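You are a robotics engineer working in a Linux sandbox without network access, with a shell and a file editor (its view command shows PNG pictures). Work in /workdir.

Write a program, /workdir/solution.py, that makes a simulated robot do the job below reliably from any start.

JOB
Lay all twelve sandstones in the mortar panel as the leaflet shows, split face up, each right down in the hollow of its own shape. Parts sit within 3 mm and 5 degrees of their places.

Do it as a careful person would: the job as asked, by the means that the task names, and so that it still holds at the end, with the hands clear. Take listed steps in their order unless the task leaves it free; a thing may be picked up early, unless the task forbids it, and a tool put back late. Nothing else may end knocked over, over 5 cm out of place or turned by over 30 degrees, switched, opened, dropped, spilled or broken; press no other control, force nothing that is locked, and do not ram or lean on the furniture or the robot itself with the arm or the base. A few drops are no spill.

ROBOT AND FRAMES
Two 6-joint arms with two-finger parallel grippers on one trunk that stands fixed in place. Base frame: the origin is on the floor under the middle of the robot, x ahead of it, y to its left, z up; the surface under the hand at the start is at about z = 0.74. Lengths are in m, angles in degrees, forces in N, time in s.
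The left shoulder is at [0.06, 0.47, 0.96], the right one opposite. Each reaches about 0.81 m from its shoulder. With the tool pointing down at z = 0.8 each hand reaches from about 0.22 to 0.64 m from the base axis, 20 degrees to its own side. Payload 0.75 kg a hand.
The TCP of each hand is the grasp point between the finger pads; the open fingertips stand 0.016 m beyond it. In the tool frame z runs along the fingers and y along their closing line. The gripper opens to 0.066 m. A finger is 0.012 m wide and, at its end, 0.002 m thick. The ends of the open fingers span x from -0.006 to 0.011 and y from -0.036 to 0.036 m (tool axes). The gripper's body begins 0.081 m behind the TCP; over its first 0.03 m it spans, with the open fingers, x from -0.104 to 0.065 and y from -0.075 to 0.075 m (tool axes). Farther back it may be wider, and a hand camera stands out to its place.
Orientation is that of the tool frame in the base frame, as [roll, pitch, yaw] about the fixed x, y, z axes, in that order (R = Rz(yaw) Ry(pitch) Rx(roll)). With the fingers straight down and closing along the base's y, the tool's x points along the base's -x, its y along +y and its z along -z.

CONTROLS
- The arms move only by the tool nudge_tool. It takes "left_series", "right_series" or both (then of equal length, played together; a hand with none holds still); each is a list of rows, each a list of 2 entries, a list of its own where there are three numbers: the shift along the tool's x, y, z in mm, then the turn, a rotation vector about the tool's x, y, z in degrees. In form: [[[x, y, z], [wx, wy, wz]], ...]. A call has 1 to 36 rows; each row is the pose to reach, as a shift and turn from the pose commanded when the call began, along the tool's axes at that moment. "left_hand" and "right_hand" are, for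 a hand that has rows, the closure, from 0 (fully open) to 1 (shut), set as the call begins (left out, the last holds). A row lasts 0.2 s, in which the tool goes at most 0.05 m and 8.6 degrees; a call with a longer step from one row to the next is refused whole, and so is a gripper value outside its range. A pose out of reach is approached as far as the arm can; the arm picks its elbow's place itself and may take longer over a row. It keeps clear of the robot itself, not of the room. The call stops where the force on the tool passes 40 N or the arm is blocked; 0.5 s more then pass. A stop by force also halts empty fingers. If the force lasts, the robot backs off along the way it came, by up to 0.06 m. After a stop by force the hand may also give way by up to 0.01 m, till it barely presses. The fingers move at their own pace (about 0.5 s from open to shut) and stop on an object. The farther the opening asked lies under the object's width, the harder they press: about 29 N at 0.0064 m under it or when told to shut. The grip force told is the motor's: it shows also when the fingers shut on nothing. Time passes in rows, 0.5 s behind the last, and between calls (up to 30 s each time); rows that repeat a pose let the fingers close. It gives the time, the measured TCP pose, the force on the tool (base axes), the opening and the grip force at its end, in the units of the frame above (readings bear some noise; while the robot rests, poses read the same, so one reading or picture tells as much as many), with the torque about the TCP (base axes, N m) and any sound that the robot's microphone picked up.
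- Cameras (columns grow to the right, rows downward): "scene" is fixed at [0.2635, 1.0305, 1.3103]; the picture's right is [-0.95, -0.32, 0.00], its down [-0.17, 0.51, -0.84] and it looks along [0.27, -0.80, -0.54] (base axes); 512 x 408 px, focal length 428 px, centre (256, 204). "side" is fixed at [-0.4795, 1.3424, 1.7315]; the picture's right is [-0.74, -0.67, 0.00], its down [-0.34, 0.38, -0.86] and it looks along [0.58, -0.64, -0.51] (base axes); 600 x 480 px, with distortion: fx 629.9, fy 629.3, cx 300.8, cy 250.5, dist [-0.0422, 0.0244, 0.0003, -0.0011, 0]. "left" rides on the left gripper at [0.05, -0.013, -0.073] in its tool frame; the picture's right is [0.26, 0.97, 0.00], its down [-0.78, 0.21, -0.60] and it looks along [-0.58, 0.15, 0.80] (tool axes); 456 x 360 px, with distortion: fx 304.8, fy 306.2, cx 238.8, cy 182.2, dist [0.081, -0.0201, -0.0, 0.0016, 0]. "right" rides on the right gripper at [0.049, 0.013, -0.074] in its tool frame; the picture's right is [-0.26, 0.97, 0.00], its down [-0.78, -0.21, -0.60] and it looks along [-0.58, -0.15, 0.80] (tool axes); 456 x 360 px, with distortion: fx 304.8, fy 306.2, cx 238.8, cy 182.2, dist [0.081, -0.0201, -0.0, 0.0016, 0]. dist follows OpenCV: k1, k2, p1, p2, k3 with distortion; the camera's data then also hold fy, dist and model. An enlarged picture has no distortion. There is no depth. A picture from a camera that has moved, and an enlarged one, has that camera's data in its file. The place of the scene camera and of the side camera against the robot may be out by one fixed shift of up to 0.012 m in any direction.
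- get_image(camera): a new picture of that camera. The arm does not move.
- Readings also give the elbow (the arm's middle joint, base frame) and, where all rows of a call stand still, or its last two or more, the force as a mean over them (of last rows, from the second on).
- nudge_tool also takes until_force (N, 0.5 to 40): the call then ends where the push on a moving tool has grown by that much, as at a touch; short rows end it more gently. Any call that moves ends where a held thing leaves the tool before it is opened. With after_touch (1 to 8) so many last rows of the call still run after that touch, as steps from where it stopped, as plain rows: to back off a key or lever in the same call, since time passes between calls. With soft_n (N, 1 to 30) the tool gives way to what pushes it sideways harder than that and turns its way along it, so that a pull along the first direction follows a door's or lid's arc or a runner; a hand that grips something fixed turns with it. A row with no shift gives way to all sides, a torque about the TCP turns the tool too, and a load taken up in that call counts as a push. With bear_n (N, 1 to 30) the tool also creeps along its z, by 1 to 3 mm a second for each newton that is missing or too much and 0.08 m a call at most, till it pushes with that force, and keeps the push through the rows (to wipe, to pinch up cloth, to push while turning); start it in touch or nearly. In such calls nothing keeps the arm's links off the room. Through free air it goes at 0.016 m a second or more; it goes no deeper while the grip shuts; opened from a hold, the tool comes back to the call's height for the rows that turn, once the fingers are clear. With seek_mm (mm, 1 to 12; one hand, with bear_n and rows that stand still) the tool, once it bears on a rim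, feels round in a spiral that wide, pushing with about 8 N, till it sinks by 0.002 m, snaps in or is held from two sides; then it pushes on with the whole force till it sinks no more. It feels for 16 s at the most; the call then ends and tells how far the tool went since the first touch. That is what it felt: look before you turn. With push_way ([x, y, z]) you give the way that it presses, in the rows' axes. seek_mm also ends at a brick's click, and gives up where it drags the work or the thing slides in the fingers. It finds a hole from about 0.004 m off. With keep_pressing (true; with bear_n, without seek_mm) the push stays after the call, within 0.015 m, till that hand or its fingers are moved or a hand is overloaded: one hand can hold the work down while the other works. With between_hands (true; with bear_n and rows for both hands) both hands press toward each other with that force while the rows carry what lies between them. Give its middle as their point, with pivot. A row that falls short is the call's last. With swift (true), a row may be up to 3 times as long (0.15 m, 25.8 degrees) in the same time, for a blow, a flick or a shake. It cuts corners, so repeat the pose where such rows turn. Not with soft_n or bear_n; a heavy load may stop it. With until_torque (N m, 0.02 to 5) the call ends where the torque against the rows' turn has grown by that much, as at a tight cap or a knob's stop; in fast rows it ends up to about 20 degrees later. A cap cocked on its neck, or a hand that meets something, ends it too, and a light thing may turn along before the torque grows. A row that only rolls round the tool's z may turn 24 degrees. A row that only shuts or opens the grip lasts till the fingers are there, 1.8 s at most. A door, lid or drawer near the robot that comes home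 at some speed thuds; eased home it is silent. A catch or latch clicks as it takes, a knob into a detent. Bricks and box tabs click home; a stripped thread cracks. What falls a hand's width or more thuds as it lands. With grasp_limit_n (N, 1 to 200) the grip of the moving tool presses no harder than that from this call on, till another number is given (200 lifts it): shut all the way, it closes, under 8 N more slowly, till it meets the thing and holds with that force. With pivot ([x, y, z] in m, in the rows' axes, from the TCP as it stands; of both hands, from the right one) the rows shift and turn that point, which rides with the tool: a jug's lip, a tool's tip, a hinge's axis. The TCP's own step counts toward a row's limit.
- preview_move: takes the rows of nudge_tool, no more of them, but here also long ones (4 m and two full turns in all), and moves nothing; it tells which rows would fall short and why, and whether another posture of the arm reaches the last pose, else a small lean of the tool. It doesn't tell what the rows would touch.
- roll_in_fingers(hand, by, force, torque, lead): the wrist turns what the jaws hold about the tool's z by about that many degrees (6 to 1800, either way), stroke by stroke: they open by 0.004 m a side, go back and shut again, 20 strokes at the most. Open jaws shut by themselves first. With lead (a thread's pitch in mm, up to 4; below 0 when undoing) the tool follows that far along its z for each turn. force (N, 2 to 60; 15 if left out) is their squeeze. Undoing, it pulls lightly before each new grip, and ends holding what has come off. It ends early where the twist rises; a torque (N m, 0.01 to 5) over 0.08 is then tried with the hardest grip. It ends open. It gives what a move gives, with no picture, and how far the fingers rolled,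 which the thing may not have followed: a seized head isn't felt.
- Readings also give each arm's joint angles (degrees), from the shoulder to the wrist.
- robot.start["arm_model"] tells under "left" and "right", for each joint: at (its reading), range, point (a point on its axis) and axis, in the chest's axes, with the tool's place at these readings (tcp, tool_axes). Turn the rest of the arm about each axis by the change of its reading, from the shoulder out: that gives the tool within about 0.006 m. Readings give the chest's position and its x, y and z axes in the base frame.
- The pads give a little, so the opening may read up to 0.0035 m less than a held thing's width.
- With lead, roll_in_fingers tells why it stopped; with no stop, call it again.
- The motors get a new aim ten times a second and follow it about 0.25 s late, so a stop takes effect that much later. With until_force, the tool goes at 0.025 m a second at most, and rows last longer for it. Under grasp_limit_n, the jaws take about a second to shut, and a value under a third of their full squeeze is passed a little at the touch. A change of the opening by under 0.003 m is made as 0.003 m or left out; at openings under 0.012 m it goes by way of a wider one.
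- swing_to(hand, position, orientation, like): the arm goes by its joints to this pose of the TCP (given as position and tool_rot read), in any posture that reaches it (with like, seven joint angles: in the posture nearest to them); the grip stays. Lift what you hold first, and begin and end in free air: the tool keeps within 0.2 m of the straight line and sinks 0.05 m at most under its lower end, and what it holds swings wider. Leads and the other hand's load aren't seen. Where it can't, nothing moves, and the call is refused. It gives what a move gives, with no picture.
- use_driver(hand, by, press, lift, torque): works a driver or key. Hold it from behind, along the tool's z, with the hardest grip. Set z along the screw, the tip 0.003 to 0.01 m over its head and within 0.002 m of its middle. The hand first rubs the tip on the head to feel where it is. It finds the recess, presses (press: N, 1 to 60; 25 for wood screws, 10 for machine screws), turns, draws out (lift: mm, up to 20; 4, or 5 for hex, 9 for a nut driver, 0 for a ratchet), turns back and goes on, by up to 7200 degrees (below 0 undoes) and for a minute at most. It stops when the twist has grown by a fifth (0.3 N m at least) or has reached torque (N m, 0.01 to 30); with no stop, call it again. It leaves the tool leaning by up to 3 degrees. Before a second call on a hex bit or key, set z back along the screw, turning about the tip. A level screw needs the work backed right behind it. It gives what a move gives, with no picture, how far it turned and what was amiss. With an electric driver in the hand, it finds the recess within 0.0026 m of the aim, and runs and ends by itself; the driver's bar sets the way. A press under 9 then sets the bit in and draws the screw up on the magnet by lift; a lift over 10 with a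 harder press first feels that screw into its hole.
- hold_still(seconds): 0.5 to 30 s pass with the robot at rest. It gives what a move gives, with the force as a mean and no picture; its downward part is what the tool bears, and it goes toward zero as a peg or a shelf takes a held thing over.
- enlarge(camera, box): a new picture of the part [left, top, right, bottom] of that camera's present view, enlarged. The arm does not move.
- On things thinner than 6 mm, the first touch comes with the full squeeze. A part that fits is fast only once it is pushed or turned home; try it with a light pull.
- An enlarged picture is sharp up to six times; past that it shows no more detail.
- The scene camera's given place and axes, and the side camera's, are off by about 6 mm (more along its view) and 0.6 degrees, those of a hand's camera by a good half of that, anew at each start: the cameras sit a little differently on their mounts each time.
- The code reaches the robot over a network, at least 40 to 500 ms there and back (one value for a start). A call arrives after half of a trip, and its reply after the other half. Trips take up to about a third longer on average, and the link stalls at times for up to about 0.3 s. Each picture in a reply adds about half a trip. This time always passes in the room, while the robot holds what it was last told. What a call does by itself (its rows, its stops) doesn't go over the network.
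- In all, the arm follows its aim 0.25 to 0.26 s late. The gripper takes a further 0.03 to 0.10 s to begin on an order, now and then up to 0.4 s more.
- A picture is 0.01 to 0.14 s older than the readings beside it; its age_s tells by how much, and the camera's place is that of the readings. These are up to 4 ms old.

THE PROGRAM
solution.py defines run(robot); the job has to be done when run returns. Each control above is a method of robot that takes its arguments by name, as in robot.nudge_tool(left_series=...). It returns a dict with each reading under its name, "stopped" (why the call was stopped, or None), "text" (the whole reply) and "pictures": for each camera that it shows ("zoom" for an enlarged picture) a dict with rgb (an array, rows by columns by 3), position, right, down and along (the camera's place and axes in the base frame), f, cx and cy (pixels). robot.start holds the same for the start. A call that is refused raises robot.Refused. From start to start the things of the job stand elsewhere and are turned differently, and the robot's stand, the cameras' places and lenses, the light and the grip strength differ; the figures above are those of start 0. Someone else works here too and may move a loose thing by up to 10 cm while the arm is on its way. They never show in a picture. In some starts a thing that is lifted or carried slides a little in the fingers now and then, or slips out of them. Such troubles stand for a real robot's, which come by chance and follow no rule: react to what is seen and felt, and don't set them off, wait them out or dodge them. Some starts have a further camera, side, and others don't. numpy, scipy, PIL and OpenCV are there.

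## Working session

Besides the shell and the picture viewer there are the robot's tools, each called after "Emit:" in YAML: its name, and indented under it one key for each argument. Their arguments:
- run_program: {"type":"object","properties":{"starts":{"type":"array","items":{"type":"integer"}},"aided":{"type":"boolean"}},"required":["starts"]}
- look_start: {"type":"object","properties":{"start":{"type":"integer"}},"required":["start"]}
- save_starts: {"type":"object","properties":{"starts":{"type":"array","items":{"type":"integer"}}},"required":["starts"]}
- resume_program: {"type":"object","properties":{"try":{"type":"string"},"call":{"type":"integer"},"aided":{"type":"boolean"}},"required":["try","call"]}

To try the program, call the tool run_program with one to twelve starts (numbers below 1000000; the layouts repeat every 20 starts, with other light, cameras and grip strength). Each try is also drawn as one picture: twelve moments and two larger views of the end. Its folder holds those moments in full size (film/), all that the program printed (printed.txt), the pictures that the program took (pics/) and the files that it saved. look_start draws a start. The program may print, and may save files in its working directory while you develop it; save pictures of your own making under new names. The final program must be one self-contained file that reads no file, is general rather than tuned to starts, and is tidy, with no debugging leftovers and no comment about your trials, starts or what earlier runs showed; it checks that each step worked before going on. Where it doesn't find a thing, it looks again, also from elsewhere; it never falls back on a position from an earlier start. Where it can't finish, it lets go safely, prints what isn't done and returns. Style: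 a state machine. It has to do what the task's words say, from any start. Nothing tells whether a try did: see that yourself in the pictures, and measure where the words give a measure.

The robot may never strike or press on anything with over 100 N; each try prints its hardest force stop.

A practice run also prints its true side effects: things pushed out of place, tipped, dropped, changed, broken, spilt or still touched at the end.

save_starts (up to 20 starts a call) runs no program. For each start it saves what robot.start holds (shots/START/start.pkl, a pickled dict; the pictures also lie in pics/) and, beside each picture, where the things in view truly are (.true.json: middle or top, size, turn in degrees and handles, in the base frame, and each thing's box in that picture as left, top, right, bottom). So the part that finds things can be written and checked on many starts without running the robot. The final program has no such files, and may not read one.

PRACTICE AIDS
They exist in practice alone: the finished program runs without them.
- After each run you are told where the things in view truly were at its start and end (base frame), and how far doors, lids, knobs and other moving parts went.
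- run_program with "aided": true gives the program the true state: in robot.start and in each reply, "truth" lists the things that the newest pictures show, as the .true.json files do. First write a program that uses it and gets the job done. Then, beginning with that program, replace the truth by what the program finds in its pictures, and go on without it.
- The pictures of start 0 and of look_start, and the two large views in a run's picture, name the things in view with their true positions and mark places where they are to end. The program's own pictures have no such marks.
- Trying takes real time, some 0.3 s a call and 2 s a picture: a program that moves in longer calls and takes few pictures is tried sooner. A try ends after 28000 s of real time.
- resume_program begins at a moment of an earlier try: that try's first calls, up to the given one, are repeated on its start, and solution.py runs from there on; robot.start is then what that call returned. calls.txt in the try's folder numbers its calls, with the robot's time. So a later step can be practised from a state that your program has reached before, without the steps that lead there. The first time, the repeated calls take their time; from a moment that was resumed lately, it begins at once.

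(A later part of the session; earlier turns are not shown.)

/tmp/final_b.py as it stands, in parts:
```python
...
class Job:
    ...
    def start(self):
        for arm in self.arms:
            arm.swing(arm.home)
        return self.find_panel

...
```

```bash
cd /workdir; cat src/f_plan.py; sed -n 95,130p src/b_kinematics.py
```

```text
# ---------------------------------------------------------------------------------------------
# Choosing grips.  A cost rates how awkward something is; what can't be done costs infinity.
# ---------------------------------------------------------------------------------------------

RELEASE_GAP = 0.005   # by which the fingers open inside the joints between the stones
DETOUR_COST = 3.0     # of putting a stone down on the table and taking it anew
PULL_COST = 4.5       # laying that is more awkward than this calls for drawing the panel nearer
PULLS = 0.024, 0.036  # by one of these distances
DRIFT_LIMIT = 0.043   # and if it slides farther than this, it is taken back a little
PUSH_COST = 7.0       # a grip that is more awkward than this calls for turning the stone first
CLEAR_COST = 12.0     # and one more awkward than this for putting its neighbours aside
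PUSH_PITCHES = (0, -15, 15, 25, 31, 36, 40, 44, 48, 51)


class Grip:
    """A way to take a stone by its two parallel sides.

    hand: the pose of the hand in the stone's frame; skew and roll turn it out of square with
    the stone, which then has to give as the fingers shut.
    """

    def __init__(self, stone, flip, pitch, along, height, skew=0.0, roll=0.0):
        tip = np.array([along, stone.mid_y, height + 0.003 * abs(np.sin(np.radians(pitch)))])
        self.square = hand_pose(tip, flip, pitch)
        self.hand = about(tip, turn(Z, skew) @ turn(X, roll)) @ self.square
        self.posture, self.depth = (flip, pitch), stone.height - tip[2]
        overhang = max(stone.grip_span[0] - along, along - stone.grip_span[1], 0.0)
        self.cost = (pitch / 24) ** 2 + (along / 0.011) ** 2 + abs(skew) / 3 + abs(roll) / 2 + overhang / 0.001


@functools.cache
def grips(stone, laying):
    """Shallow and square grips for laying, or any grips for fetching; the easiest first."""
    alongs = np.unique(np.clip(0.006 * np.arange(-4, 5), *stone.grip_span))
    pitches = (-30, -24, -16, -8, 0, 8, 16, 24, 30, 35, 40, 44, 48)
    if laying:
        ways = [(0.0155, 0, 0)]
    else:
        alongs, pitches = (alongs[0] - 0.005, *alongs, alongs[-1] + 0.005), (*pitches, 51)
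        ways = itertools.product((0.011, 0.0155), (0, -8, 8, -16, 16, -24, 24), (0, -6, 6, -12, 12))
    options = [Grip(stone, flip, pitch, along, *way)
               for way in ways for flip in (0, 180) for pitch in pitches for along in alongs]
    return sorted(options, key=lambda grip: grip.cost - grip.depth)


def way_out(hand):
    """The direction in which open fingers leave a stone: as near to upward as they can."""
    return unit(Z - hand[2, 1] * hand[:3, 1])


def put_cost(arm, table, stone, hand, slack=False):
    """Cost of bringing a stone down to this pose of the hand, and of letting go there.

    With slack, the margins that a plan keeps for errors of measurement may be used up.
    """
    release = raised(hand, 0.0035 * slack)
    cost = arm.strain(release if slack else raised(hand, -0.013), raised(hand, 0.055), slack=slack)
    return cost if cost < np.inf and table.fits_hand(release, stone.width + RELEASE_GAP, stone) else np.inf


def plan_lay(arm, table, stone, hold, slack=False):
    """Cost of laying a stone that has pose hold in the hand, and its pose in the panel's frame.

    Where the arm can't reach otherwise, the stone comes down with one long side first.
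    """
    best = np.inf, None
    for roll in (0, -3, 3, -6, 6):
        if abs(roll) < best[0]:
            rise = stone.width / 2 * np.sin(np.radians(abs(roll)))
            seat = stone.seat @ shift(z=rise) @ about(stone.mid_y * Y, turn(X, roll))
            cost = abs(roll) + put_cost(arm, table, stone, table.panel @ seat @ inv(hold), slack)
            best = min(best, (cost, seat), key=lambda option: option[0])
    return best


def ways_to_lay(arm, table, stone, within):
    """Cost and grip of the easiest ways for an arm to lay a stone, one for each posture of the hand."""
    ways, least = {}, np.inf
    for grip in itertools.takewhile(lambda grip: grip.cost < least + within, grips(stone, True)):
        known = ways.get(grip.posture, (np.inf,))[0]
        cost = grip.cost + plan_lay(arm, table, stone, inv(grip.hand))[0] if grip.cost < known else np.inf
        if cost < known:
            ways[grip.posture], least = (cost, grip), min(least, cost)
    return list(ways.values())


def lay_cost(arms, table, stone):
    return min((cost for arm in arms for cost, _ in ways_to_lay(arm, table, stone, 0.0)), default=np.inf)


def pick_opening(table, stone, place, grip):
    """The widest opening with which the fingers get round a stone at this place, or None."""
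    hand = place @ grip.hand
    for opening in (FULL_OPENING, stone.width + 0.016, stone.width + 0.008):
        fingers = apply(hand, np.concatenate(both_fingers(FINGER, opening)))
        if (opening <= FULL_OPENING and stone.distance(place, fingers).min() > 0.0015
                and all(table.fits_hand(shift(*back * way_out(hand)) @ hand, opening, stone) for back in (0.0, 0.02))):
            return opening
    return None


def plan_pick(arms, table, stone, detour_cost, avoid=()):
    """Arm, grip and opening for taking a stone; one that can go on to lay it unless that is awkward."""
    place, best, plan = table.loose[stone], np.inf, None
    detour = detour_cost + min(lay_cost(arms, table, stone), 20.0)
    for laying in (True, False):
        for grip in grips(stone, laying):
            base = grip.cost + (0.0 if laying else detour)
            if base >= best:
                break
            hand = place @ grip.hand
            for arm in arms:
                cost = base + arm.strain(hand, raised(hand, 0.05))
                cost += sum(3.0 for failed in avoid if norm(failed.hand - grip.hand) < 0.2)
                if laying and cost < best:
                    cost += plan_lay(arm, table, stone, inv(grip.hand))[0]
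                opening = pick_opening(table, stone, place, grip) if cost < best else None
                if opening:
                    best, plan = cost, (arm, grip, opening)
    return plan


def plan_set_down(arm, arms, table, stone, hold, aside=False):
    """A free place for a held stone, from which it can then be taken for laying.

    A stone that is only put aside goes near the arm's home, where it is in nobody's way.
    """
    ways = [(cost, other, grip) for other in arms if not aside for cost, grip in ways_to_lay(other, table, stone, 3.0)]
    ways = sorted(ways, key=lambda way: way[0]) + [(30.0, arm, grip) for grip in grips(stone, True)[:2]]
    ends = np.array([arm.home[:2, 3]] if aside else [arm.hand[:2, 3], (table.panel @ stone.seat)[:2, 3]])
    spots = sorted((3.0 * norm(ends - spot[:2], axis=1).sum() + 1.5 * (spot[2] > TABLE_Z), *spot)
                   for spot in table.free_spots(stone))
    leans = [(0.0, np.eye(4))] + [(angle / 3, turn(axis, way * angle))
                                  for angle in (10, 20, 30) for axis in (X, Y) for way in (-1, 1)]
    best, plan = np.inf, None
    for (awkward, lean), (far, *spot) in itertools.product(leans, spots):
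        if awkward + far + ways[0][0] < best:
            place = flat(*spot)
            release = raised(place @ lean, -apply(lean, stone.foot)[:, 2].min())
            first = awkward + far + put_cost(arm, table, stone, release @ inv(hold))
            for cost, other, grip in ways:
                if first + cost < best:
                    cost += first + other.strain(place @ grip.hand, raised(place @ grip.hand, 0.06))
                    if cost < best and pick_opening(table, stone, place, grip):
                        best, plan = cost, release
    return plan


def bearing(arm, point):
    """Direction and distance of a point from an arm's shoulder, seen from above."""
    x, y = (point - SHOULDER[arm.side])[:2]
    return np.degrees(np.arctan2(y, x)), np.hypot(x, y)


def taking_cost(arm, table, stone, place):
    """Cost of the easiest square grip at a place; failing one, a measure of how far off it is."""
    heading, distance = bearing(arm, place[:3, 3])
    best = 9.0 + abs(wrap(2.0 * (yaw_of(place) - heading))) / 16 + max(distance - 0.68, 0.0) / 0.008
    for grip in itertools.takewhile(lambda grip: grip.cost < best, grips(stone, True)):
        cost = grip.cost + arm.strain(place @ grip.hand, raised(place @ grip.hand, 0.05))
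        if cost < best and pick_opening(table, stone, place, grip):
            best = cost
    return best


def slides(stone, place):
    """Points on a stone's sides, each with the poses that it takes when pushed there in 5 mm steps."""
    for a, b, side in zip(stone.top, np.roll(stone.top, -1, 0), stone.sides):
        for spot in (a + 0.012 * unit(b - a), (a + b) / 2, b - 0.012 * unit(b - a)):
            lever, gyration = np.cross(side, spot)[2], 0.55 * stone.radius
            push = 0.005 / (1.0 + (lever / gyration) ** 2)
            step = flat(*-push * side, np.degrees(push * lever / gyration ** 2))
            yield spot, side, [place @ np.linalg.matrix_power(step, k) for k in range(13)]


def push_course(arm, table, stone, spot, side, places):
    """Cost and poses of the shut fingers that push a stone through these places."""
    top, heading = apply(places[0], spot)[2], bearing(arm, places[0][:3, 3])[0]
    for depth, aside, pitch in itertools.product((0.012, 0.008, 0.005), (0, -20, 20), PUSH_PITCHES):
        upright = hand_pose((0.0, 0.0, top - depth), heading + aside, pitch)
        fingers = apply(upright, np.concatenate(both_fingers(FINGER, 0.0)))
        fingers = fingers[fingers[:, 2] < max(top, upright[2, 3]) + 0.002, :2]
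        course = []
        for place, gap in [(places[0], 0.007), *((place, 0.0) for place in places)]:
            outward = unit(place[:2, :3] @ side)
            course.append(shift(*apply(place, spot)[:2] + (gap - (fingers @ outward).min()) * outward) @ upright)
        cost = arm.strain(*course[::3], course[-1], raised(course[0], 0.03))
        if cost < 5.0 and all(table.fits_hand(T, 0.0, stone) for T in (*course[::3], course[-1])):
            return 0.5 * cost + (pitch / 35) ** 2 + (0.012 - depth) / 0.004, course
    return np.inf, None


def plan_push(arm, table, stone, earlier):
    """A course of the shut fingers that eases the taking of a stone, and its pose afterwards."""
    def trespass(T):
        """How far the stone reaches into the leaflet's room and, if it lies low, into a board."""
        on_board = on_map(table.ground, apply(T, stone.face)) > T[2, 3] + 0.007
        return np.array([max(-table.room_to_surroundings(apply(T, stone.corners)), 0.0), on_board.sum()])

    start = table.loose[stone]
    best, plan = taking_cost(arm, table, stone, start) + 1.0, None
    for spot, side, places in slides(stone, start):
        for count in (4, 7, 10, 13):
            end = places[count - 1]
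            if (trespass(end) > trespass(start)).any():
                break
            cost, course = push_course(arm, table, stone, spot, side, places[:count])
            if course is None:
                break
            end = table.lying(end)
            cost += count / 10 + sum(4.0 for T in earlier if norm(T[:2, 3] - course[0][:2, 3]) < 0.012)
            cost += 2.0 * (abs(end[2, 3] - start[2, 3]) > 0.009)
            cost += 3.0 * any(body.distance(T, apply(end, stone.corners)).min() < 0.0
                              for body, T in table.bodies(without=stone))
            if cost < best:
                cost += taking_cost(arm, table, stone, end)
                if cost < best:
                    best, plan = cost, (course, end)
    return plan


def neighbours(arm, table, stone):
    """The loose stones that lie where the hand needs room to take this one, the nearest first."""
    point = table.loose[stone][:2, 3]
    under_hand = point + 0.06 * unit(SHOULDER[arm.side][:2] - point)
    distances = {other: norm(T[:2, 3] - under_hand) for other, T in table.loose.items() if other is not stone}
    return sorted((other for other in distances if distances[other] < 0.15), key=distances.get)


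def plan_pull(arms, table, stones, home):
    """A short shift of the panel from its first place that eases the laying of these stones."""
    best, plan = sum(min(lay_cost(arms, table, stone), 20.0) for stone in stones) + 3.0, None
    for distance, way in itertools.product(PULLS, range(0, 360, 20)):
        moved = copy.copy(table)
        moved.panel = pose(table.panel[:3, :3], home[:3, 3] + distance * rot(Z, way) @ X)
        points = apply(moved.panel, PANEL.rim(12) - 0.005 * Z)
        ahead = points[PANEL.distance(table.panel, points) > 0.02]
        if on_map(table.bare, ahead).all() and all(stone.distance(T, points).min() > 0.005
                                                   for stone, T in table.loose.items()):
            cost = distance / 0.005 + sum(min(lay_cost(arms, moved, stone), 20.0) for stone in stones)
            if cost < best:
                best, plan = cost, moved.panel[:3, 3] - table.panel[:3, 3]
    return plan


def plan_hook(arms, table, way):
    """Arm and hand pose for drawing the panel along by a corner of an empty hollow."""
    local, heading = table.panel[:2, :2].T @ way[:2], np.degrees(np.arctan2(way[1], way[0]))
    options = []
    for stone in (stone for stone in STONES if stone not in table.laid):
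        walls = -inward_normals(stone.hollow)
        for k, corner in enumerate(inset(stone.hollow, 0.01)):
            if np.linalg.solve(np.c_[walls[k], walls[k - 1]], local).min() > -0.15:
                askew = abs(corner[0] * local[1] - corner[1] * local[0]) / 0.01 + 10.0 * (corner @ local < 0.02)
                for arm, (flip, pitch) in itertools.product(arms, ((0, 10), (180, -10))):
                    hand = hand_pose(apply(table.panel, [*corner, -0.01]), heading + flip, pitch)
                    if table.fits_hand(raised(hand, 0.013), 0.0):
                        strain = arm.strain(hand, raised(hand, 0.07), shift(*0.08 * way) @ hand)
                        options.append((askew + strain, arm, hand))
    cost, arm, hand = min(options, key=lambda option: option[0], default=(np.inf, None, None))
    return (arm, hand) if cost < np.inf else None


FINGERTIPS = np.array([0.0025, 0.0, 0.0136])
FULL_OPENING = 0.066


def finger_section(back):
    """Corners of a finger so far behind its tip; y runs outward from its inner face."""
    return np.array([[x, y, -back] for x in (0.0047 + 0.24 * back, -0.0047 - 0.326 * back)
                     for y in (0.083 * back, 0.0018 + 0.312 * back)])


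def both_fingers(points, opening):
    return [(points + [0.0, opening / 2, 0.0]) * [1, way, 1] for way in (-1, 1)]


def lattice(low, high, step):
    axes = [np.linspace(a, b, int(np.ceil((b - a) / step)) + 1) for a, b in zip(low, high)]
    return np.stack(np.meshgrid(*axes), -1).reshape(-1, len(axes))


FINGER = np.concatenate([np.r_[section, (section[:2] + section[2:]) / 2] for section in
                         map(finger_section, (0.0, 0.004, 0.008, 0.013, 0.02, 0.03, 0.045, 0.068))])
HAND_BODY = np.r_[lattice((-0.107, -0.075, -0.125), (0.063, 0.075, -0.095), 0.03),   # gripper
                  lattice((0.035, -0.025, -0.095), (0.06, 0.025, -0.082), 0.03)]     # camera


class OpenFingers:
    """The edges of the open fingers that their camera sees against the background."""

    def __init__(self):
        self.edges = Edges()
        for tip, root in zip(both_fingers(finger_section(0.0), FULL_OPENING),
                             both_fingers(finger_section(0.03), FULL_OPENING)):
            for a, b in ((tip[0], tip[2]), (tip[1], root[1]), (tip[2], root[2])):
                self.edges.add(a, b, (-Z, -Z), FINGER_EDGE, 0.003)
```

```bash
cd /workdir; cat > solution.py <<'E'
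def run(robot):
    print(robot.start["text"][:1800])
    for c in ("left", "scene", "side"):
        robot.get_image(camera=c)
E
```

```text
(no output)
```

Emit:
resume_program:
  try: "030_start73"
  call: 294

```text
start 73: the program ran to its end; ended at 770 s after 3 calls; force stops 0; side effects: ss panel is still touched; picture: runs/031_start73/film.png
truly, at the start (base frame, m): mortar panel middle [0.474, 0.217, 0.753], turned -20.0 degrees; orange sandstone middle [0.384, -0.201, 0.763], turned 115.0 degrees; cream sandstone middle [0.53, 0.578, 0.764], turned 87.0 degrees; brown sandstone middle [0.646, -0.261, 0.765], turned 76.0 degrees; yellow sandstone middle [0.673, 0.603, 0.764], turned 157.0 degrees; beige sandstone middle [0.535, -0.241, 0.764], turned 177.0 degrees; red sandstone middle [0.526, -0.084, 0.765], turned -90.0 degrees; yellow sandstone middle [0.365, 0.587, 0.759], turned 9.0 degrees; cream sandstone middle [0.6, 0.434, 0.764], turned -118.0 degrees; brown sandstone middle [0.618, -0.078, 0.765], turned -83.0 degrees; yellow sandstone middle [0.361, 0.486, 0.752], turned 87.0 degrees; beige sandstone middle [0.485, 0.447, 0.764], turned 169.0 degrees; orange sandstone middle [0.397, -0.096, 0.765], turned 73.0 degrees; second stone board middle [0.53, -0.146, 0.746], turned -87.0 degrees; teal t-shirt middle [0.445, -0.448, 0.762], its own corners (two of the hem, then the upper outer ends) [[0.469, -0.498, 0.743], [0.439, -0.444, 0.742], [0.507, -0.415, 0.741], [0.33, -0.492, 0.741]], the middle of its top edge [0.41, -0.402, 0.742], 22% lying open
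truly, at the end (base frame, m): mortar panel middle [0.469, 0.221, 0.761], turned -21.0 degrees; orange sandstone middle [0.384, -0.201, 0.763], turned 115.0 degrees; cream sandstone middle [0.53, 0.578, 0.764], turned 87.0 degrees; brown sandstone middle [0.646, -0.261, 0.765], turned 76.0 degrees; yellow sandstone middle [0.673, 0.603, 0.764], turned 157.0 degrees; beige sandstone middle [0.356, 0.27, 0.778], turned -21.0 degrees; red sandstone middle [0.525, -0.084, 0.765], turned -89.0 degrees; yellow sandstone middle [0.365, 0.587, 0.759], turned 9.0 degrees; cream sandstone middle [0.6, 0.434, 0.764], turned -118.0 degrees; brown sandstone middle [0.381, 0.319, 0.776], turned -21.0 degrees; yellow sandstone middle [0.453, 0.291, 0.772], turned -20.0 degrees; beige sandstone middle [0.532, 0.261, 0.77], turned -21.0 degrees; orange sandstone middle [0.609, 0.23, 0.767], turned -21.0 degrees; teal t-shirt middle [0.445, -0.448, 0.762], its own corners (two of the hem, then the upper outer ends) [[0.469, -0.498, 0.743], [0.439, -0.444, 0.742], [0.507, -0.415, 0.741], [0.33, -0.492, 0.741]], the middle of its top edge [0.41, -0.402, 0.742], 22% lying open; first stone board middle [0.53, 0.515, 0.746], turned -90.0 degrees; sandstone leaflet middle [0.807, 0.202, 0.873], turned -86.0 degrees
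t: 768.2
left_position: [0.3588, 0.2726, 0.7904]
left_tool_rot: [-179.9, -5.1, 161.0]
left_contact_force: [6.7, -2.9, -23.6]
left_ft_torque: [0.46, 0.34, -0.25]
left_opening: 0.0389
left_grasp_force: 0.1
left_joint angles: [32.8, 23.4, 0.0, 114.4, 1.8, 47.2, 12.5]
left_elbow: [0.2059, 0.3758, 1.212]
right_position: [0.3199, -0.4662, 1.0002]
right_tool_rot: [177.1, -2.3, 175.1]
right_contact_force: [0.9, 0.6, -1.0]
right_ft_torque: [0.01, -0.02, 0.0]
right_opening: 0.066
right_grasp_force: 0.0
right_joint angles: [-1.5, -16.1, 0.0, 118.6, 3.1, 79.6, 2.8]
right_elbow: [0.0338, -0.4689, 1.265]
left joints allow a turn about the tool's z of: [180.0, -160.0]
chest position: [0.0003, -0.0, 0.96]
chest axes: [[1.0, 0.0, -0.0004], [0.0, 1.0, -0.0001], [0.0004, 0.0001, 1.0]]
```

Emit:
resume_program:
  try: "030_start73"
  call: 295

```text
start 73: the program ran to its end; ended at 776 s after 3 calls; force stops 0; side effects: ss panel is still touched; picture: runs/032_start73/film.png
truly, at the start (base frame, m): mortar panel middle [0.474, 0.217, 0.753], turned -20.0 degrees; orange sandstone middle [0.384, -0.201, 0.763], turned 115.0 degrees; cream sandstone middle [0.53, 0.578, 0.764], turned 87.0 degrees; brown sandstone middle [0.646, -0.261, 0.765], turned 76.0 degrees; yellow sandstone middle [0.673, 0.603, 0.764], turned 157.0 degrees; beige sandstone middle [0.535, -0.241, 0.764], turned 177.0 degrees; red sandstone middle [0.526, -0.084, 0.765], turned -90.0 degrees; yellow sandstone middle [0.365, 0.587, 0.759], turned 9.0 degrees; cream sandstone middle [0.6, 0.434, 0.764], turned -118.0 degrees; brown sandstone middle [0.618, -0.078, 0.765], turned -83.0 degrees; yellow sandstone middle [0.361, 0.486, 0.752], turned 87.0 degrees; beige sandstone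 middle [0.485, 0.447, 0.764], turned 169.0 degrees; orange sandstone middle [0.397, -0.096, 0.765], turned 73.0 degrees; second stone board middle [0.53, -0.146, 0.746], turned -87.0 degrees; teal t-shirt middle [0.445, -0.448, 0.762], its own corners (two of the hem, then the upper outer ends) [[0.469, -0.498, 0.743], [0.439, -0.444, 0.742], [0.507, -0.415, 0.741], [0.33, -0.492, 0.741]], the middle of its top edge [0.41, -0.402, 0.742], 22% lying open
truly, at the end (base frame, m): mortar panel middle [0.469, 0.221, 0.762], turned -21.0 degrees; orange sandstone middle [0.384, -0.201, 0.763], turned 115.0 degrees; cream sandstone middle [0.53, 0.578, 0.764], turned 87.0 degrees; brown sandstone middle [0.646, -0.261, 0.765], turned 76.0 degrees; yellow sandstone middle [0.673, 0.603, 0.764], turned 157.0 degrees; beige sandstone middle [0.356, 0.27, 0.779], turned -21.0 degrees; red sandstone middle [0.525, -0.084, 0.765], turned -89.0 degrees; yellow sandstone middle [0.365, 0.587, 0.759], turned 9.0 degrees; cream sandstone middle [0.6, 0.434, 0.764], turned -118.0 degrees; brown sandstone middle [0.381, 0.319, 0.777], turned -21.0 degrees; yellow sandstone middle [0.453, 0.291, 0.773], turned -20.0 degrees; beige sandstone middle [0.532, 0.261, 0.77], turned -21.0 degrees; orange sandstone middle [0.609, 0.23, 0.767], turned -21.0 degrees; teal t-shirt middle [0.445, -0.448, 0.762], its own corners (two of the hem, then the upper outer ends) [[0.469, -0.498, 0.743], [0.439, -0.444, 0.742], [0.507, -0.415, 0.741], [0.33, -0.492, 0.741]], the middle of its top edge [0.41, -0.402, 0.742], 22% lying open; first stone board middle [0.53, 0.515, 0.746], turned -90.0 degrees; sandstone leaflet middle [0.807, 0.202, 0.873], turned -86.0 degrees
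t: 774.7
left_position: [0.3588, 0.2725, 0.792]
left_tool_rot: [-179.8, -5.1, 161.1]
left_contact_force: [7.0, -3.1, -23.0]
left_mean force: [7.66, -3.13, -23.26]
left_ft_torque: [0.52, 0.59, -0.23]
left_opening: 0.0389
left_grasp_force: 0.0
left_joint angles: [32.7, 23.2, 0.0, 114.4, 1.9, 47.5, 12.5]
left_elbow: [0.2052, 0.3769, 1.2119]
right_position: [0.3197, -0.4663, 1.0004]
right_tool_rot: [177.1, -2.3, 175.1]
right_contact_force: [0.8, -0.3, 0.3]
right_mean force: [0.27, 0.07, -0.02]
right_ft_torque: [-0.01, 0.0, -0.01]
right_opening: 0.066
right_grasp_force: 0.0
right_joint angles: [-1.5, -16.1, 0.0, 118.6, 3.1, 79.6, 2.8]
right_elbow: [0.034, -0.4691, 1.2651]
left joints allow a turn about the tool's z of: [180.0, -160.0]
chest position: [0.0003, -0.0, 0.96]
chest axes: [[1.0, 0.0, -0.0003], [0.0, 1.0, -0.0001], [0.0003, 0.0001, 1.0]]
```

```bash
cd /workdir; ls runs/031_start73/pics; python -c "
import cv2,numpy as np,glob
fs=sorted(glob.glob('runs/031_start73/pics/*.png'));print(fs)
ims=[cv2.resize(cv2.imread(f),(760,600)) for f in fs[-3:]]
ims.append(cv2.resize(cv2.imread('runs/030_start73/pics/'+sorted(glob.glob('runs/030_start73/pics/*zoom.png'),key=lambda p:int(p.split('/')[-1].split('_')[0]))[[l.split()[0] for l in open('runs/030_start73/calls.txt') if 'enlarge' in l].index('289')].split('/')[-1]),(760,600)))
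cv2.imwrite('view/c1.png',np.vstack([np.hstack(ims[:2]),np.hstack(ims[2:])]))"
```

```text
341_left.json
341_left.png
342_scene.json
342_scene.png
343_side.json
343_side.png
['runs/031_start73/pics/341_left.png', 'runs/031_start73/pics/342_scene.png', 'runs/031_start73/pics/343_side.png']
```

View /workdir/view/c1.png

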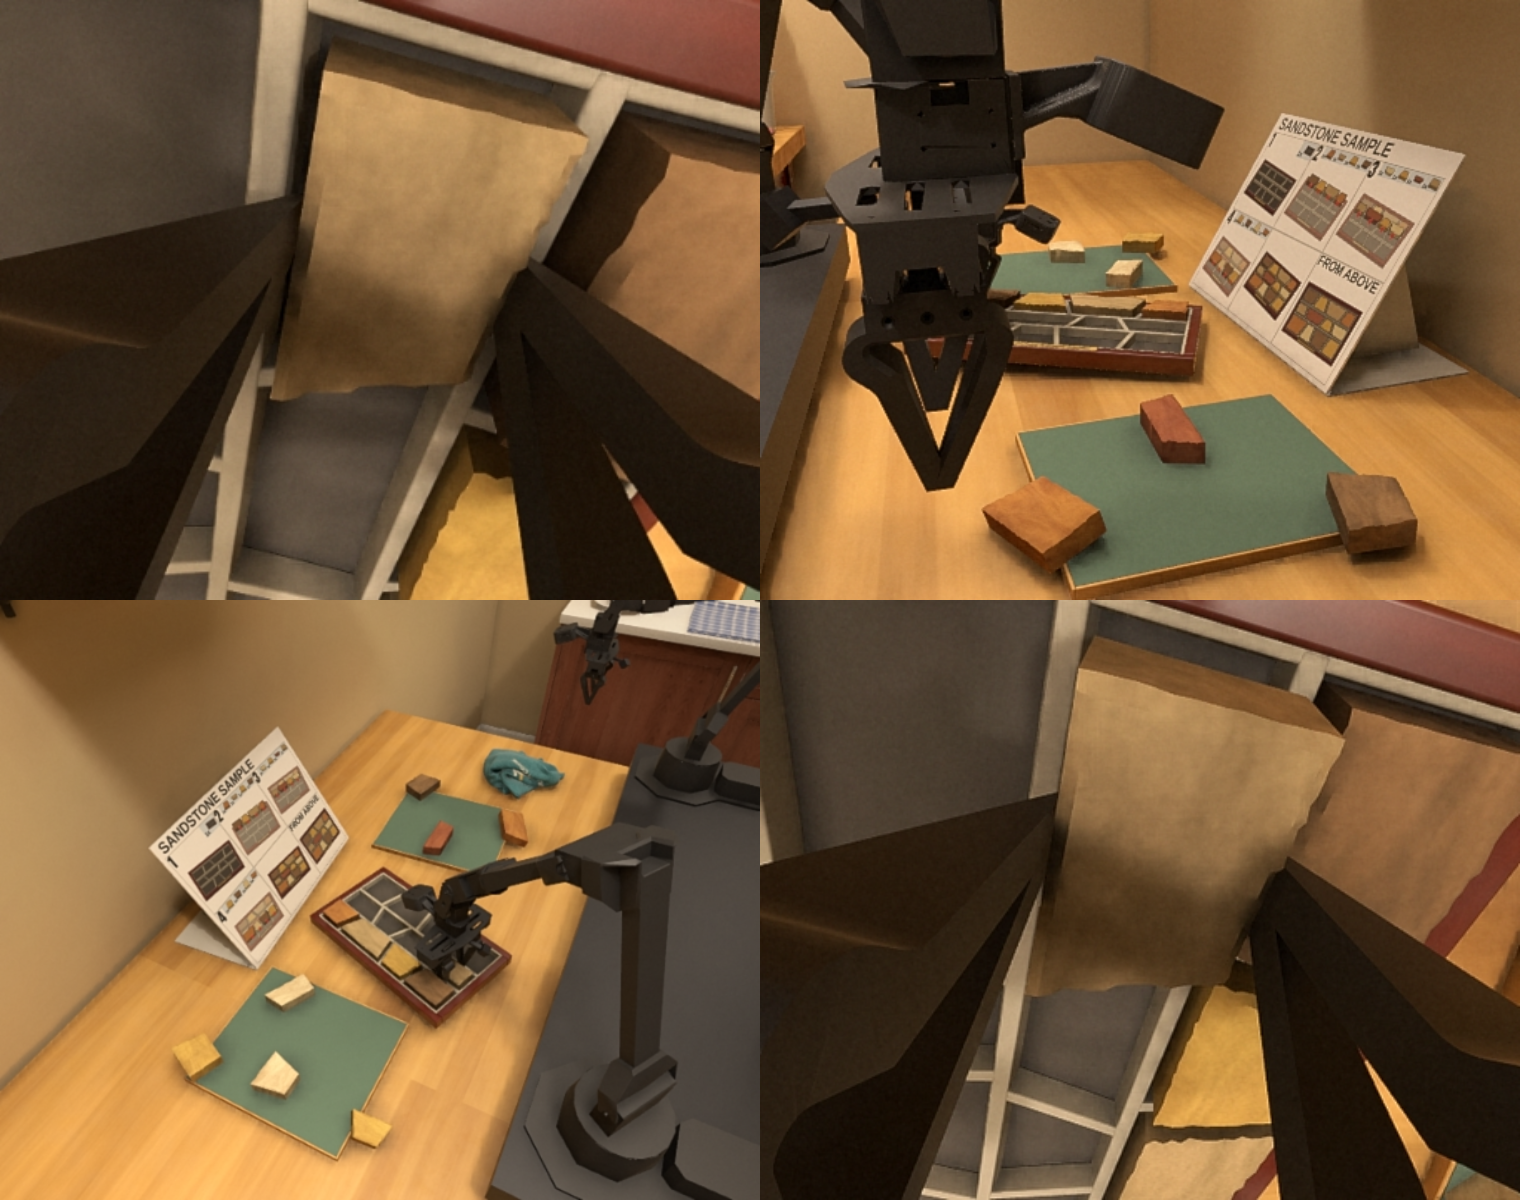

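Emit:
resume_program:
  try: "030_start73"
  call: 293

```text
start 73: the program ran to its end; ended at 767 s after 3 calls; force stops 0; side effects: ss panel is still touched; picture: runs/033_start73/film.png
truly, at the start (base frame, m): mortar panel middle [0.474, 0.217, 0.753], turned -20.0 degrees; orange sandstone middle [0.384, -0.201, 0.763], turned 115.0 degrees; cream sandstone middle [0.53, 0.578, 0.764], turned 87.0 degrees; brown sandstone middle [0.646, -0.261, 0.765], turned 76.0 degrees; yellow sandstone middle [0.673, 0.603, 0.764], turned 157.0 degrees; beige sandstone middle [0.535, -0.241, 0.764], turned 177.0 degrees; red sandstone middle [0.526, -0.084, 0.765], turned -90.0 degrees; yellow sandstone middle [0.365, 0.587, 0.759], turned 9.0 degrees; cream sandstone middle [0.6, 0.434, 0.764], turned -118.0 degrees; brown sandstone middle [0.618, -0.078, 0.765], turned -83.0 degrees; yellow sandstone middle [0.361, 0.486, 0.752], turned 87.0 degrees; beige sandstone middle [0.485, 0.447, 0.764], turned 169.0 degrees; orange sandstone middle [0.397, -0.096, 0.765], turned 73.0 degrees; second stone board middle [0.53, -0.146, 0.746], turned -87.0 degrees; teal t-shirt middle [0.445, -0.448, 0.762], its own corners (two of the hem, then the upper outer ends) [[0.469, -0.498, 0.743], [0.439, -0.444, 0.742], [0.507, -0.415, 0.741], [0.33, -0.492, 0.741]], the middle of its top edge [0.41, -0.402, 0.742], 22% lying open
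truly, at the end (base frame, m): mortar panel middle [0.474, 0.217, 0.753], turned -20.0 degrees; orange sandstone middle [0.384, -0.201, 0.763], turned 115.0 degrees; cream sandstone middle [0.53, 0.578, 0.764], turned 87.0 degrees; brown sandstone middle [0.646, -0.261, 0.765], turned 76.0 degrees; yellow sandstone middle [0.673, 0.603, 0.764], turned 157.0 degrees; beige sandstone middle [0.36, 0.264, 0.766], turned -21.0 degrees; red sandstone middle [0.525, -0.084, 0.765], turned -89.0 degrees; yellow sandstone middle [0.365, 0.587, 0.759], turned 9.0 degrees; cream sandstone middle [0.6, 0.434, 0.764], turned -118.0 degrees; brown sandstone middle [0.385, 0.314, 0.766], turned -20.0 degrees; yellow sandstone middle [0.456, 0.287, 0.765], turned -20.0 degrees; beige sandstone middle [0.536, 0.257, 0.766], turned -20.0 degrees; orange sandstone middle [0.613, 0.228, 0.766], turned -21.0 degrees; teal t-shirt middle [0.445, -0.448, 0.762], its own corners (two of the hem, then the upper outer ends) [[0.469, -0.498, 0.743], [0.439, -0.444, 0.742], [0.507, -0.415, 0.741], [0.33, -0.492, 0.741]], the middle of its top edge [0.41, -0.402, 0.742], 22% lying open; first stone board middle [0.53, 0.515, 0.746], turned -90.0 degrees; sandstone leaflet middle [0.807, 0.202, 0.873], turned -86.0 degrees
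t: 765.4
left_position: [0.3631, 0.2677, 0.7794]
left_tool_rot: [-179.5, -3.2, 161.5]
left_contact_force: [-3.1, -0.4, 8.4]
left_mean force: [-3.07, 0.28, 8.12]
left_ft_torque: [1.91, -1.38, 0.21]
left_opening: 0.0396
left_grasp_force: 0.0
left_joint angles: [33.0, 24.8, 0.0, 114.7, 1.9, 43.5, 13.1]
left_elbow: [0.2112, 0.3719, 1.2069]
right_position: [0.3197, -0.4662, 1.0003]
right_tool_rot: [177.1, -2.3, 175.1]
right_contact_force: [0.8, -0.3, 0.3]
right_mean force: [0.28, 0.0, 0.03]
right_ft_torque: [-0.02, 0.0, -0.02]
right_opening: 0.066
right_grasp_force: 0.0
right_joint angles: [-1.5, -16.1, 0.0, 118.6, 3.1, 79.6, 2.8]
right_elbow: [0.034, -0.4691, 1.2651]
left joints allow a turn about the tool's z of: [180.0, -160.0]
chest position: [-0.0002, -0.0002, 0.96]
chest axes: [[1.0, 0.0, 0.0002], [0.0, 1.0, 0.0002], [-0.0002, -0.0002, 1.0]]
```

Emit:
resume_program:
  try: "030_start73"
  call: 292

```text
start 73: the program ran to its end; ended at 765 s after 3 calls; force stops 0; side effects: ss panel is still touched; ss stone4 is still touched; picture: runs/034_start73/film.png
truly, at the start (base frame, m): mortar panel middle [0.474, 0.217, 0.753], turned -20.0 degrees; orange sandstone middle [0.384, -0.201, 0.763], turned 115.0 degrees; cream sandstone middle [0.53, 0.578, 0.764], turned 87.0 degrees; brown sandstone middle [0.646, -0.261, 0.765], turned 76.0 degrees; yellow sandstone middle [0.673, 0.603, 0.764], turned 157.0 degrees; beige sandstone middle [0.535, -0.241, 0.764], turned 177.0 degrees; red sandstone middle [0.526, -0.084, 0.765], turned -90.0 degrees; yellow sandstone middle [0.365, 0.587, 0.759], turned 9.0 degrees; cream sandstone middle [0.6, 0.434, 0.764], turned -118.0 degrees; brown sandstone middle [0.618, -0.078, 0.765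], turned -83.0 degrees; yellow sandstone middle [0.361, 0.486, 0.752], turned 87.0 degrees; beige sandstone middle [0.485, 0.447, 0.764], turned 169.0 degrees; orange sandstone middle [0.397, -0.096, 0.765], turned 73.0 degrees; second stone board middle [0.53, -0.146, 0.746], turned -87.0 degrees; teal t-shirt middle [0.445, -0.448, 0.762], its own corners (two of the hem, then the upper outer ends) [[0.469, -0.498, 0.743], [0.439, -0.444, 0.742], [0.507, -0.415, 0.741], [0.33, -0.492, 0.741]], the middle of its top edge [0.41, -0.402, 0.742], 22% lying open
truly, at the end (base frame, m): mortar panel middle [0.474, 0.217, 0.753], turned -20.0 degrees; orange sandstone middle [0.384, -0.201, 0.763], turned 115.0 degrees; cream sandstone middle [0.53, 0.578, 0.764], turned 87.0 degrees; brown sandstone middle [0.646, -0.261, 0.765], turned 76.0 degrees; yellow sandstone middle [0.673, 0.603, 0.764], turned 157.0 degrees; beige sandstone middle [0.36, 0.264, 0.766], turned -21.0 degrees; red sandstone middle [0.525, -0.084, 0.765], turned -89.0 degrees; yellow sandstone middle [0.365, 0.587, 0.759], turned 9.0 degrees; cream sandstone middle [0.6, 0.434, 0.764], turned -118.0 degrees; brown sandstone middle [0.385, 0.314, 0.766], turned -20.0 degrees; yellow sandstone middle [0.456, 0.287, 0.765], turned -20.0 degrees; beige sandstone middle [0.536, 0.257, 0.765], turned -20.0 degrees; orange sandstone middle [0.613, 0.228, 0.766], turned -21.0 degrees; teal t-shirt middle [0.445, -0.448, 0.762], its own corners (two of the hem, then the upper outer ends) [[0.469, -0.498, 0.743], [0.439, -0.444, 0.742], [0.507, -0.415, 0.741], [0.33, -0.492, 0.741]], the middle of its top edge [0.41, -0.402, 0.742], 22% lying open; first stone board middle [0.53, 0.515, 0.746], turned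 -90.0 degrees; sandstone leaflet middle [0.807, 0.202, 0.873], turned -86.0 degrees
t: 763.6
left_position: [0.3625, 0.2664, 0.7795]
left_tool_rot: [-179.2, -3.2, 161.7]
left_contact_force: [-0.5, 0.4, 6.2]
left_ft_torque: [0.13, -0.06, 0.08]
left_opening: 0.0372
left_grasp_force: 32.7
left_joint angles: [33.1, 24.8, 0.0, 114.7, 2.3, 43.4, 13.1]
left_elbow: [0.2109, 0.3718, 1.207]
right_position: [0.3199, -0.4662, 1.0001]
right_tool_rot: [177.1, -2.3, 175.1]
right_contact_force: [0.9, 0.6, -1.1]
right_ft_torque: [0.01, -0.02, -0.01]
right_opening: 0.066
right_grasp_force: 0.0
right_joint angles: [-1.5, -16.1, 0.0, 118.6, 3.1, 79.6, 2.8]
right_elbow: [0.0338, -0.4689, 1.265]
left joints allow a turn about the tool's z of: [180.0, -160.0]
chest position: [-0.0001, -0.0001, 0.96]
chest axes: [[1.0, 0.0, 0.0001], [0.0, 1.0, 0.0], [-0.0001, 0.0, 1.0]]
```

```bash
cd /workdir; cat > solution.py <<'E'
import numpy as np
def run(robot):
    def show(tag, r): print(tag, r["t"], r["left_position"], r["left_contact_force"], r["left_opening"], r["left_grasp_force"], r["stopped"])
    def grip(o): r = robot.nudge_tool(left_series=[[[0, 0, 0], [0, 0, 0]]] * 4, left_hand=1 - o / 0.066); show("grip %.3f" % o, r); return r
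    def up(mm, n): r = robot.nudge_tool(left_series=[[[0, 0, -mm * min(k + 1, n) / n], [0, 0, 0]] for k in range(n + 1)]); show("up %d" % mm, r)
    show("start", robot.start)
    for k in range(5):
        if grip(0.043)["left_opening"] > 0.0413: break
        grip(0.0); up(12 if k == 0 else 3, 4)
    up(25, 8); grip(0.066)
    for o in (0.043, 0.0, 0.052, 0.0, 0.061, 0.066): grip(o)
E
```

```text
(no output)
```

Emit:
resume_program:
  try: "030_start73"
  call: 292

```text
start 73: the program ran to its end; ended at 843 s after 23 calls; force stops 0; side effects: ss panel is still touched; ss stone4 is still touched; picture: runs/035_start73/film.png
truly, at the start (base frame, m): mortar panel middle [0.474, 0.217, 0.753], turned -20.0 degrees; orange sandstone middle [0.384, -0.201, 0.763], turned 115.0 degrees; cream sandstone middle [0.53, 0.578, 0.764], turned 87.0 degrees; brown sandstone middle [0.646, -0.261, 0.765], turned 76.0 degrees; yellow sandstone middle [0.673, 0.603, 0.764], turned 157.0 degrees; beige sandstone middle [0.535, -0.241, 0.764], turned 177.0 degrees; red sandstone middle [0.526, -0.084, 0.765], turned -90.0 degrees; yellow sandstone middle [0.365, 0.587, 0.759], turned 9.0 degrees; cream sandstone middle [0.6, 0.434, 0.764], turned -118.0 degrees; brown sandstone middle [0.618, -0.078, 0.765], turned -83.0 degrees; yellow sandstone middle [0.361, 0.486, 0.752], turned 87.0 degrees; beige sandstone middle [0.485, 0.447, 0.764], turned 169.0 degrees; orange sandstone middle [0.397, -0.096, 0.765], turned 73.0 degrees; second stone board middle [0.53, -0.146, 0.746], turned -87.0 degrees; teal t-shirt middle [0.445, -0.448, 0.762], its own corners (two of the hem, then the upper outer ends) [[0.469, -0.498, 0.743], [0.439, -0.444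, 0.742], [0.507, -0.415, 0.741], [0.33, -0.492, 0.741]], the middle of its top edge [0.41, -0.402, 0.742], 22% lying open
truly, at the end (base frame, m): mortar panel middle [0.461, 0.226, 0.772], turned -20.0 degrees; orange sandstone middle [0.384, -0.201, 0.763], turned 115.0 degrees; cream sandstone middle [0.53, 0.578, 0.764], turned 87.0 degrees; brown sandstone middle [0.646, -0.261, 0.765], turned 76.0 degrees; yellow sandstone middle [0.673, 0.603, 0.764], turned 157.0 degrees; beige sandstone middle [0.348, 0.274, 0.793], turned -20.0 degrees; red sandstone middle [0.525, -0.084, 0.765], turned -89.0 degrees; yellow sandstone middle [0.365, 0.587, 0.759], turned 9.0 degrees; cream sandstone middle [0.6, 0.434, 0.764], turned -118.0 degrees; brown sandstone middle [0.373, 0.323, 0.789], turned -20.0 degrees; yellow sandstone middle [0.445, 0.296, 0.782], turned -20.0 degrees; beige sandstone middle [0.525, 0.266, 0.776], turned -21.0 degrees; orange sandstone middle [0.602, 0.236, 0.77], turned -20.0 degrees; teal t-shirt middle [0.445, -0.448, 0.762], its own corners (two of the hem, then the upper outer ends) [[0.469, -0.498, 0.743], [0.439, -0.444, 0.742], [0.507, -0.415, 0.741], [0.33, -0.492, 0.741]], the middle of its top edge [0.41, -0.402, 0.742], 22% lying open; first stone board middle [0.53, 0.515, 0.746], turned -90.0 degrees
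start 763.6 [0.3625, 0.2664, 0.7795] [-0.5, 0.4, 6.2] 0.0372 32.7 None
grip 0.043 765.4 [0.3629, 0.2677, 0.7795] [-3.0, -0.7, 8.3] 0.0396 0.1 None
grip 0.000 767.2 [0.3631, 0.2686, 0.7795] [-2.1, 0.4, 7.4] 0.0376 32.6 None
up 12 769.0 [0.3634, 0.2691, 0.7808] [2.0, -0.4, -6.0] 0.0377 33.4 None
grip 0.043 770.9 [0.3632, 0.2691, 0.7812] [-0.2, 0.1, -10.1] 0.0391 0.1 None
grip 0.000 772.5 [0.3634, 0.2697, 0.7813] [0.3, 0.1, -2.6] 0.0377 32.4 None
up 3 774.3 [0.3635, 0.27, 0.7824] [2.3, -0.6, -4.8] 0.0377 32.6 None
grip 0.043 780.8 [0.363, 0.2702, 0.7826] [6.3, -2.3, -14.1] 0.0384 0.1 None
grip 0.000 782.6 [0.3632, 0.2705, 0.7827] [6.2, -3.0, -4.4] 0.0379 32.3 None
up 3 784.5 [0.3632, 0.2706, 0.7831] [4.8, -1.7, -7.9] 0.0381 32.0 None
grip 0.043 790.9 [0.3631, 0.2709, 0.7839] [6.3, -2.3, -15.2] 0.0382 0.1 None
grip 0.000 792.7 [0.3632, 0.2711, 0.784] [4.3, -1.0, -6.7] 0.0381 32.5 None
up 3 794.6 [0.3633, 0.272, 0.7846] [8.0, -2.7, -11.0] 0.0381 32.3 None
grip 0.043 801.0 [0.3629, 0.2726, 0.7862] [7.5, -2.5, -17.7] 0.0381 0.1 None
grip 0.000 802.6 [0.3628, 0.2726, 0.7863] [6.8, -2.4, -11.0] 0.0381 33.3 None
up 3 804.5 [0.3628, 0.2729, 0.7867] [9.0, -1.7, -13.1] 0.0381 32.5 None
up 25 807.1 [0.3523, 0.2773, 0.8011] [4.5, -1.7, -23.2] 0.0381 32.7 None
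grip 0.066 813.5 [0.3522, 0.2769, 0.803] [3.8, -0.6, -23.4] 0.0381 0.2 None
grip 0.043 820.0 [0.3521, 0.2772, 0.8042] [3.3, -1.0, -23.1] 0.0381 0.0 None
grip 0.000 821.8 [0.3522, 0.276, 0.804] [4.9, -3.6, -16.7] 0.0381 32.7 None
grip 0.052 828.2 [0.3519, 0.2767, 0.8049] [6.8, -0.1, -27.0] 0.0381 0.0 None
grip 0.000 830.0 [0.3516, 0.2764, 0.8046] [2.8, -2.8, -16.0] 0.0381 32.5 None
grip 0.061 836.5 [0.3516, 0.2758, 0.8053] [1.5, -1.6, -21.4] 0.0381 0.1 None
grip 0.066 842.9 [0.3517, 0.2759, 0.806] [1.4, -0.8, -21.3] 0.0381 0.0 None
```

```bash
cd /workdir; cat > /tmp/head.py <<'E'
import numpy as np
class P:
    def __init__(s, robot): s.robot = robot; s.show("start", robot.start)
    def show(s, tag, r): s.r = r; print(tag, r["t"], r["left_position"], r["left_tool_rot"], r["left_contact_force"], r["left_ft_torque"], r["left_opening"], r["left_grasp_force"], r["stopped"])
    def grip(s, o, rows=4): s.show("grip %.4f" % o, s.robot.nudge_tool(left_series=[[[0, 0, 0], [0, 0, 0]]] * rows, left_hand=1 - o / 0.066))
    def move(s, d, w=(0, 0, 0), n=4):
        s.show("move %s %s" % (d, w), s.robot.nudge_tool(left_series=[[(np.array(v) * min(k + 1, n) / n).tolist() for v in (d, w)] for k in range(n + 1)]))
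E
cat /tmp/head.py > solution.py; cat >> solution.py <<'E'
def run(robot):
    p = P(robot)
    robot.enlarge(camera="left", box=[120, 60, 360, 250])
    p.move([0, 0, -9]); p.move([0, 0, -3]); p.move([0, 0, -3]); p.move([0, 0, -3])
    robot.enlarge(camera="left", box=[120, 60, 360, 250])
    p.grip(0.043)
    p.move([0, 0, -25], n=8); p.grip(0.066)
E
```

```text
(no output)
```

Emit:
resume_program:
  try: "030_start73"
  call: 292

```text
start 73: the program ran to its end; ended at 778 s after 9 calls; force stops 0; side effects: none; picture: runs/036_start73/film.png
truly, at the start (base frame, m): mortar panel middle [0.474, 0.217, 0.753], turned -20.0 degrees; orange sandstone middle [0.384, -0.201, 0.763], turned 115.0 degrees; cream sandstone middle [0.53, 0.578, 0.764], turned 87.0 degrees; brown sandstone middle [0.646, -0.261, 0.765], turned 76.0 degrees; yellow sandstone middle [0.673, 0.603, 0.764], turned 157.0 degrees; beige sandstone middle [0.535, -0.241, 0.764], turned 177.0 degrees; red sandstone middle [0.526, -0.084, 0.765], turned -90.0 degrees; yellow sandstone middle [0.365, 0.587, 0.759], turned 9.0 degrees; cream sandstone middle [0.6, 0.434, 0.764], turned -118.0 degrees; brown sandstone middle [0.618, -0.078, 0.765], turned -83.0 degrees; yellow sandstone middle [0.361, 0.486, 0.752], turned 87.0 degrees; beige sandstone middle [0.485, 0.447, 0.764], turned 169.0 degrees; orange sandstone middle [0.397, -0.096, 0.765], turned 73.0 degrees; second stone board middle [0.53, -0.146, 0.746], turned -87.0 degrees; teal t-shirt middle [0.445, -0.448, 0.762], its own corners (two of the hem, then the upper outer ends) [[0.469, -0.498, 0.743], [0.439, -0.444, 0.742], [0.507, -0.415, 0.741], [0.33, -0.492, 0.741]], the middle of its top edge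 [0.41, -0.402, 0.742], 22% lying open
truly, at the end (base frame, m): mortar panel middle [0.474, 0.217, 0.753], turned -20.0 degrees; orange sandstone middle [0.384, -0.201, 0.763], turned 115.0 degrees; cream sandstone middle [0.53, 0.578, 0.764], turned 87.0 degrees; brown sandstone middle [0.646, -0.261, 0.765], turned 76.0 degrees; yellow sandstone middle [0.673, 0.603, 0.764], turned 157.0 degrees; beige sandstone middle [0.358, 0.266, 0.765], turned -20.0 degrees; red sandstone middle [0.525, -0.084, 0.765], turned -89.0 degrees; yellow sandstone middle [0.365, 0.587, 0.759], turned 9.0 degrees; cream sandstone middle [0.6, 0.434, 0.764], turned -118.0 degrees; brown sandstone middle [0.385, 0.314, 0.766], turned -20.0 degrees; yellow sandstone middle [0.456, 0.287, 0.765], turned -20.0 degrees; beige sandstone middle [0.536, 0.257, 0.765], turned -20.0 degrees; orange sandstone middle [0.613, 0.228, 0.766], turned -21.0 degrees; teal t-shirt middle [0.445, -0.448, 0.762], its own corners (two of the hem, then the upper outer ends) [[0.469, -0.498, 0.743], [0.439, -0.444, 0.742], [0.507, -0.415, 0.741], [0.33, -0.492, 0.741]], the middle of its top edge [0.41, -0.402, 0.742], 22% lying open; first stone board middle [0.53, 0.515, 0.746], turned -90.0 degrees; sandstone leaflet middle [0.807, 0.202, 0.873], turned -86.0 degrees
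start 763.6 [0.3625, 0.2664, 0.7795] [-179.2, -3.2, 161.7] [-0.5, 0.4, 6.2] [0.13, -0.06, 0.08] 0.0372 32.7 None
move [0, 0, -9] (0, 0, 0) 765.9 [0.3604, 0.2676, 0.7798] [-179.3, -3.8, 161.6] [2.6, -0.7, -4.2] [-0.07, -0.15, 0.01] 0.0372 32.9 None
move [0, 0, -3] (0, 0, 0) 767.7 [0.3601, 0.2679, 0.7818] [-179.3, -3.9, 161.6] [3.3, -2.6, -4.1] [-0.07, -0.07, 0.02] 0.0372 33.2 None
move [0, 0, -3] (0, 0, 0) 769.5 [0.3601, 0.2686, 0.7834] [-179.3, -4.0, 161.6] [3.3, -1.3, -3.8] [-0.05, -0.13, 0.08] 0.0372 33.4 None
move [0, 0, -3] (0, 0, 0) 771.4 [0.3595, 0.2685, 0.7862] [-179.4, -4.1, 161.6] [1.4, -0.9, -5.3] [-0.06, -0.18, 0.08] 0.0372 33.3 None
grip 0.0430 773.7 [0.3586, 0.2691, 0.7869] [-179.5, -4.5, 161.6] [1.3, -0.5, -2.3] [-0.08, -0.06, 0.05] 0.0433 0.0 None
move [0, 0, -25] (0, 0, 0) 776.3 [0.3586, 0.2694, 0.8106] [-179.5, -4.8, 161.5] [-0.8, 1.0, -3.7] [-0.06, -0.06, 0.03] 0.0433 0.0 None
grip 0.0660 778.1 [0.3588, 0.2697, 0.8113] [-179.6, -4.8, 161.6] [0.8, 0.0, -2.7] [0.01, -0.02, -0.01] 0.066 0.1 None
```

```bash
cd /workdir; python -c "
import cv2,numpy as np,glob
fs=sorted(glob.glob('runs/036_start73/pics/*zoom.png'));print(fs)
cv2.imwrite('view/c1.png',np.hstack([np.uint8(255*(cv2.imread(f)/255.)**.6) for f in fs]))"
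cat /tmp/head.py > solution.py; cat >> solution.py <<'E'
def run(robot):
    p = P(robot)
    p.grip(0.043)
    robot.enlarge(camera="left", box=[120, 60, 360, 250])
    p.grip(0.0)
    p.move([0, 8, 0]); p.move([0, -16, 0]); p.move([0, 8, 0])
    p.move([0, 0, -18]); 
    p.grip(0.043)
    p.move([0, 0, -15], n=8); p.grip(0.066, 1)
E
```

```text
['runs/036_start73/pics/340_zoom.png', 'runs/036_start73/pics/345_zoom.png']
```

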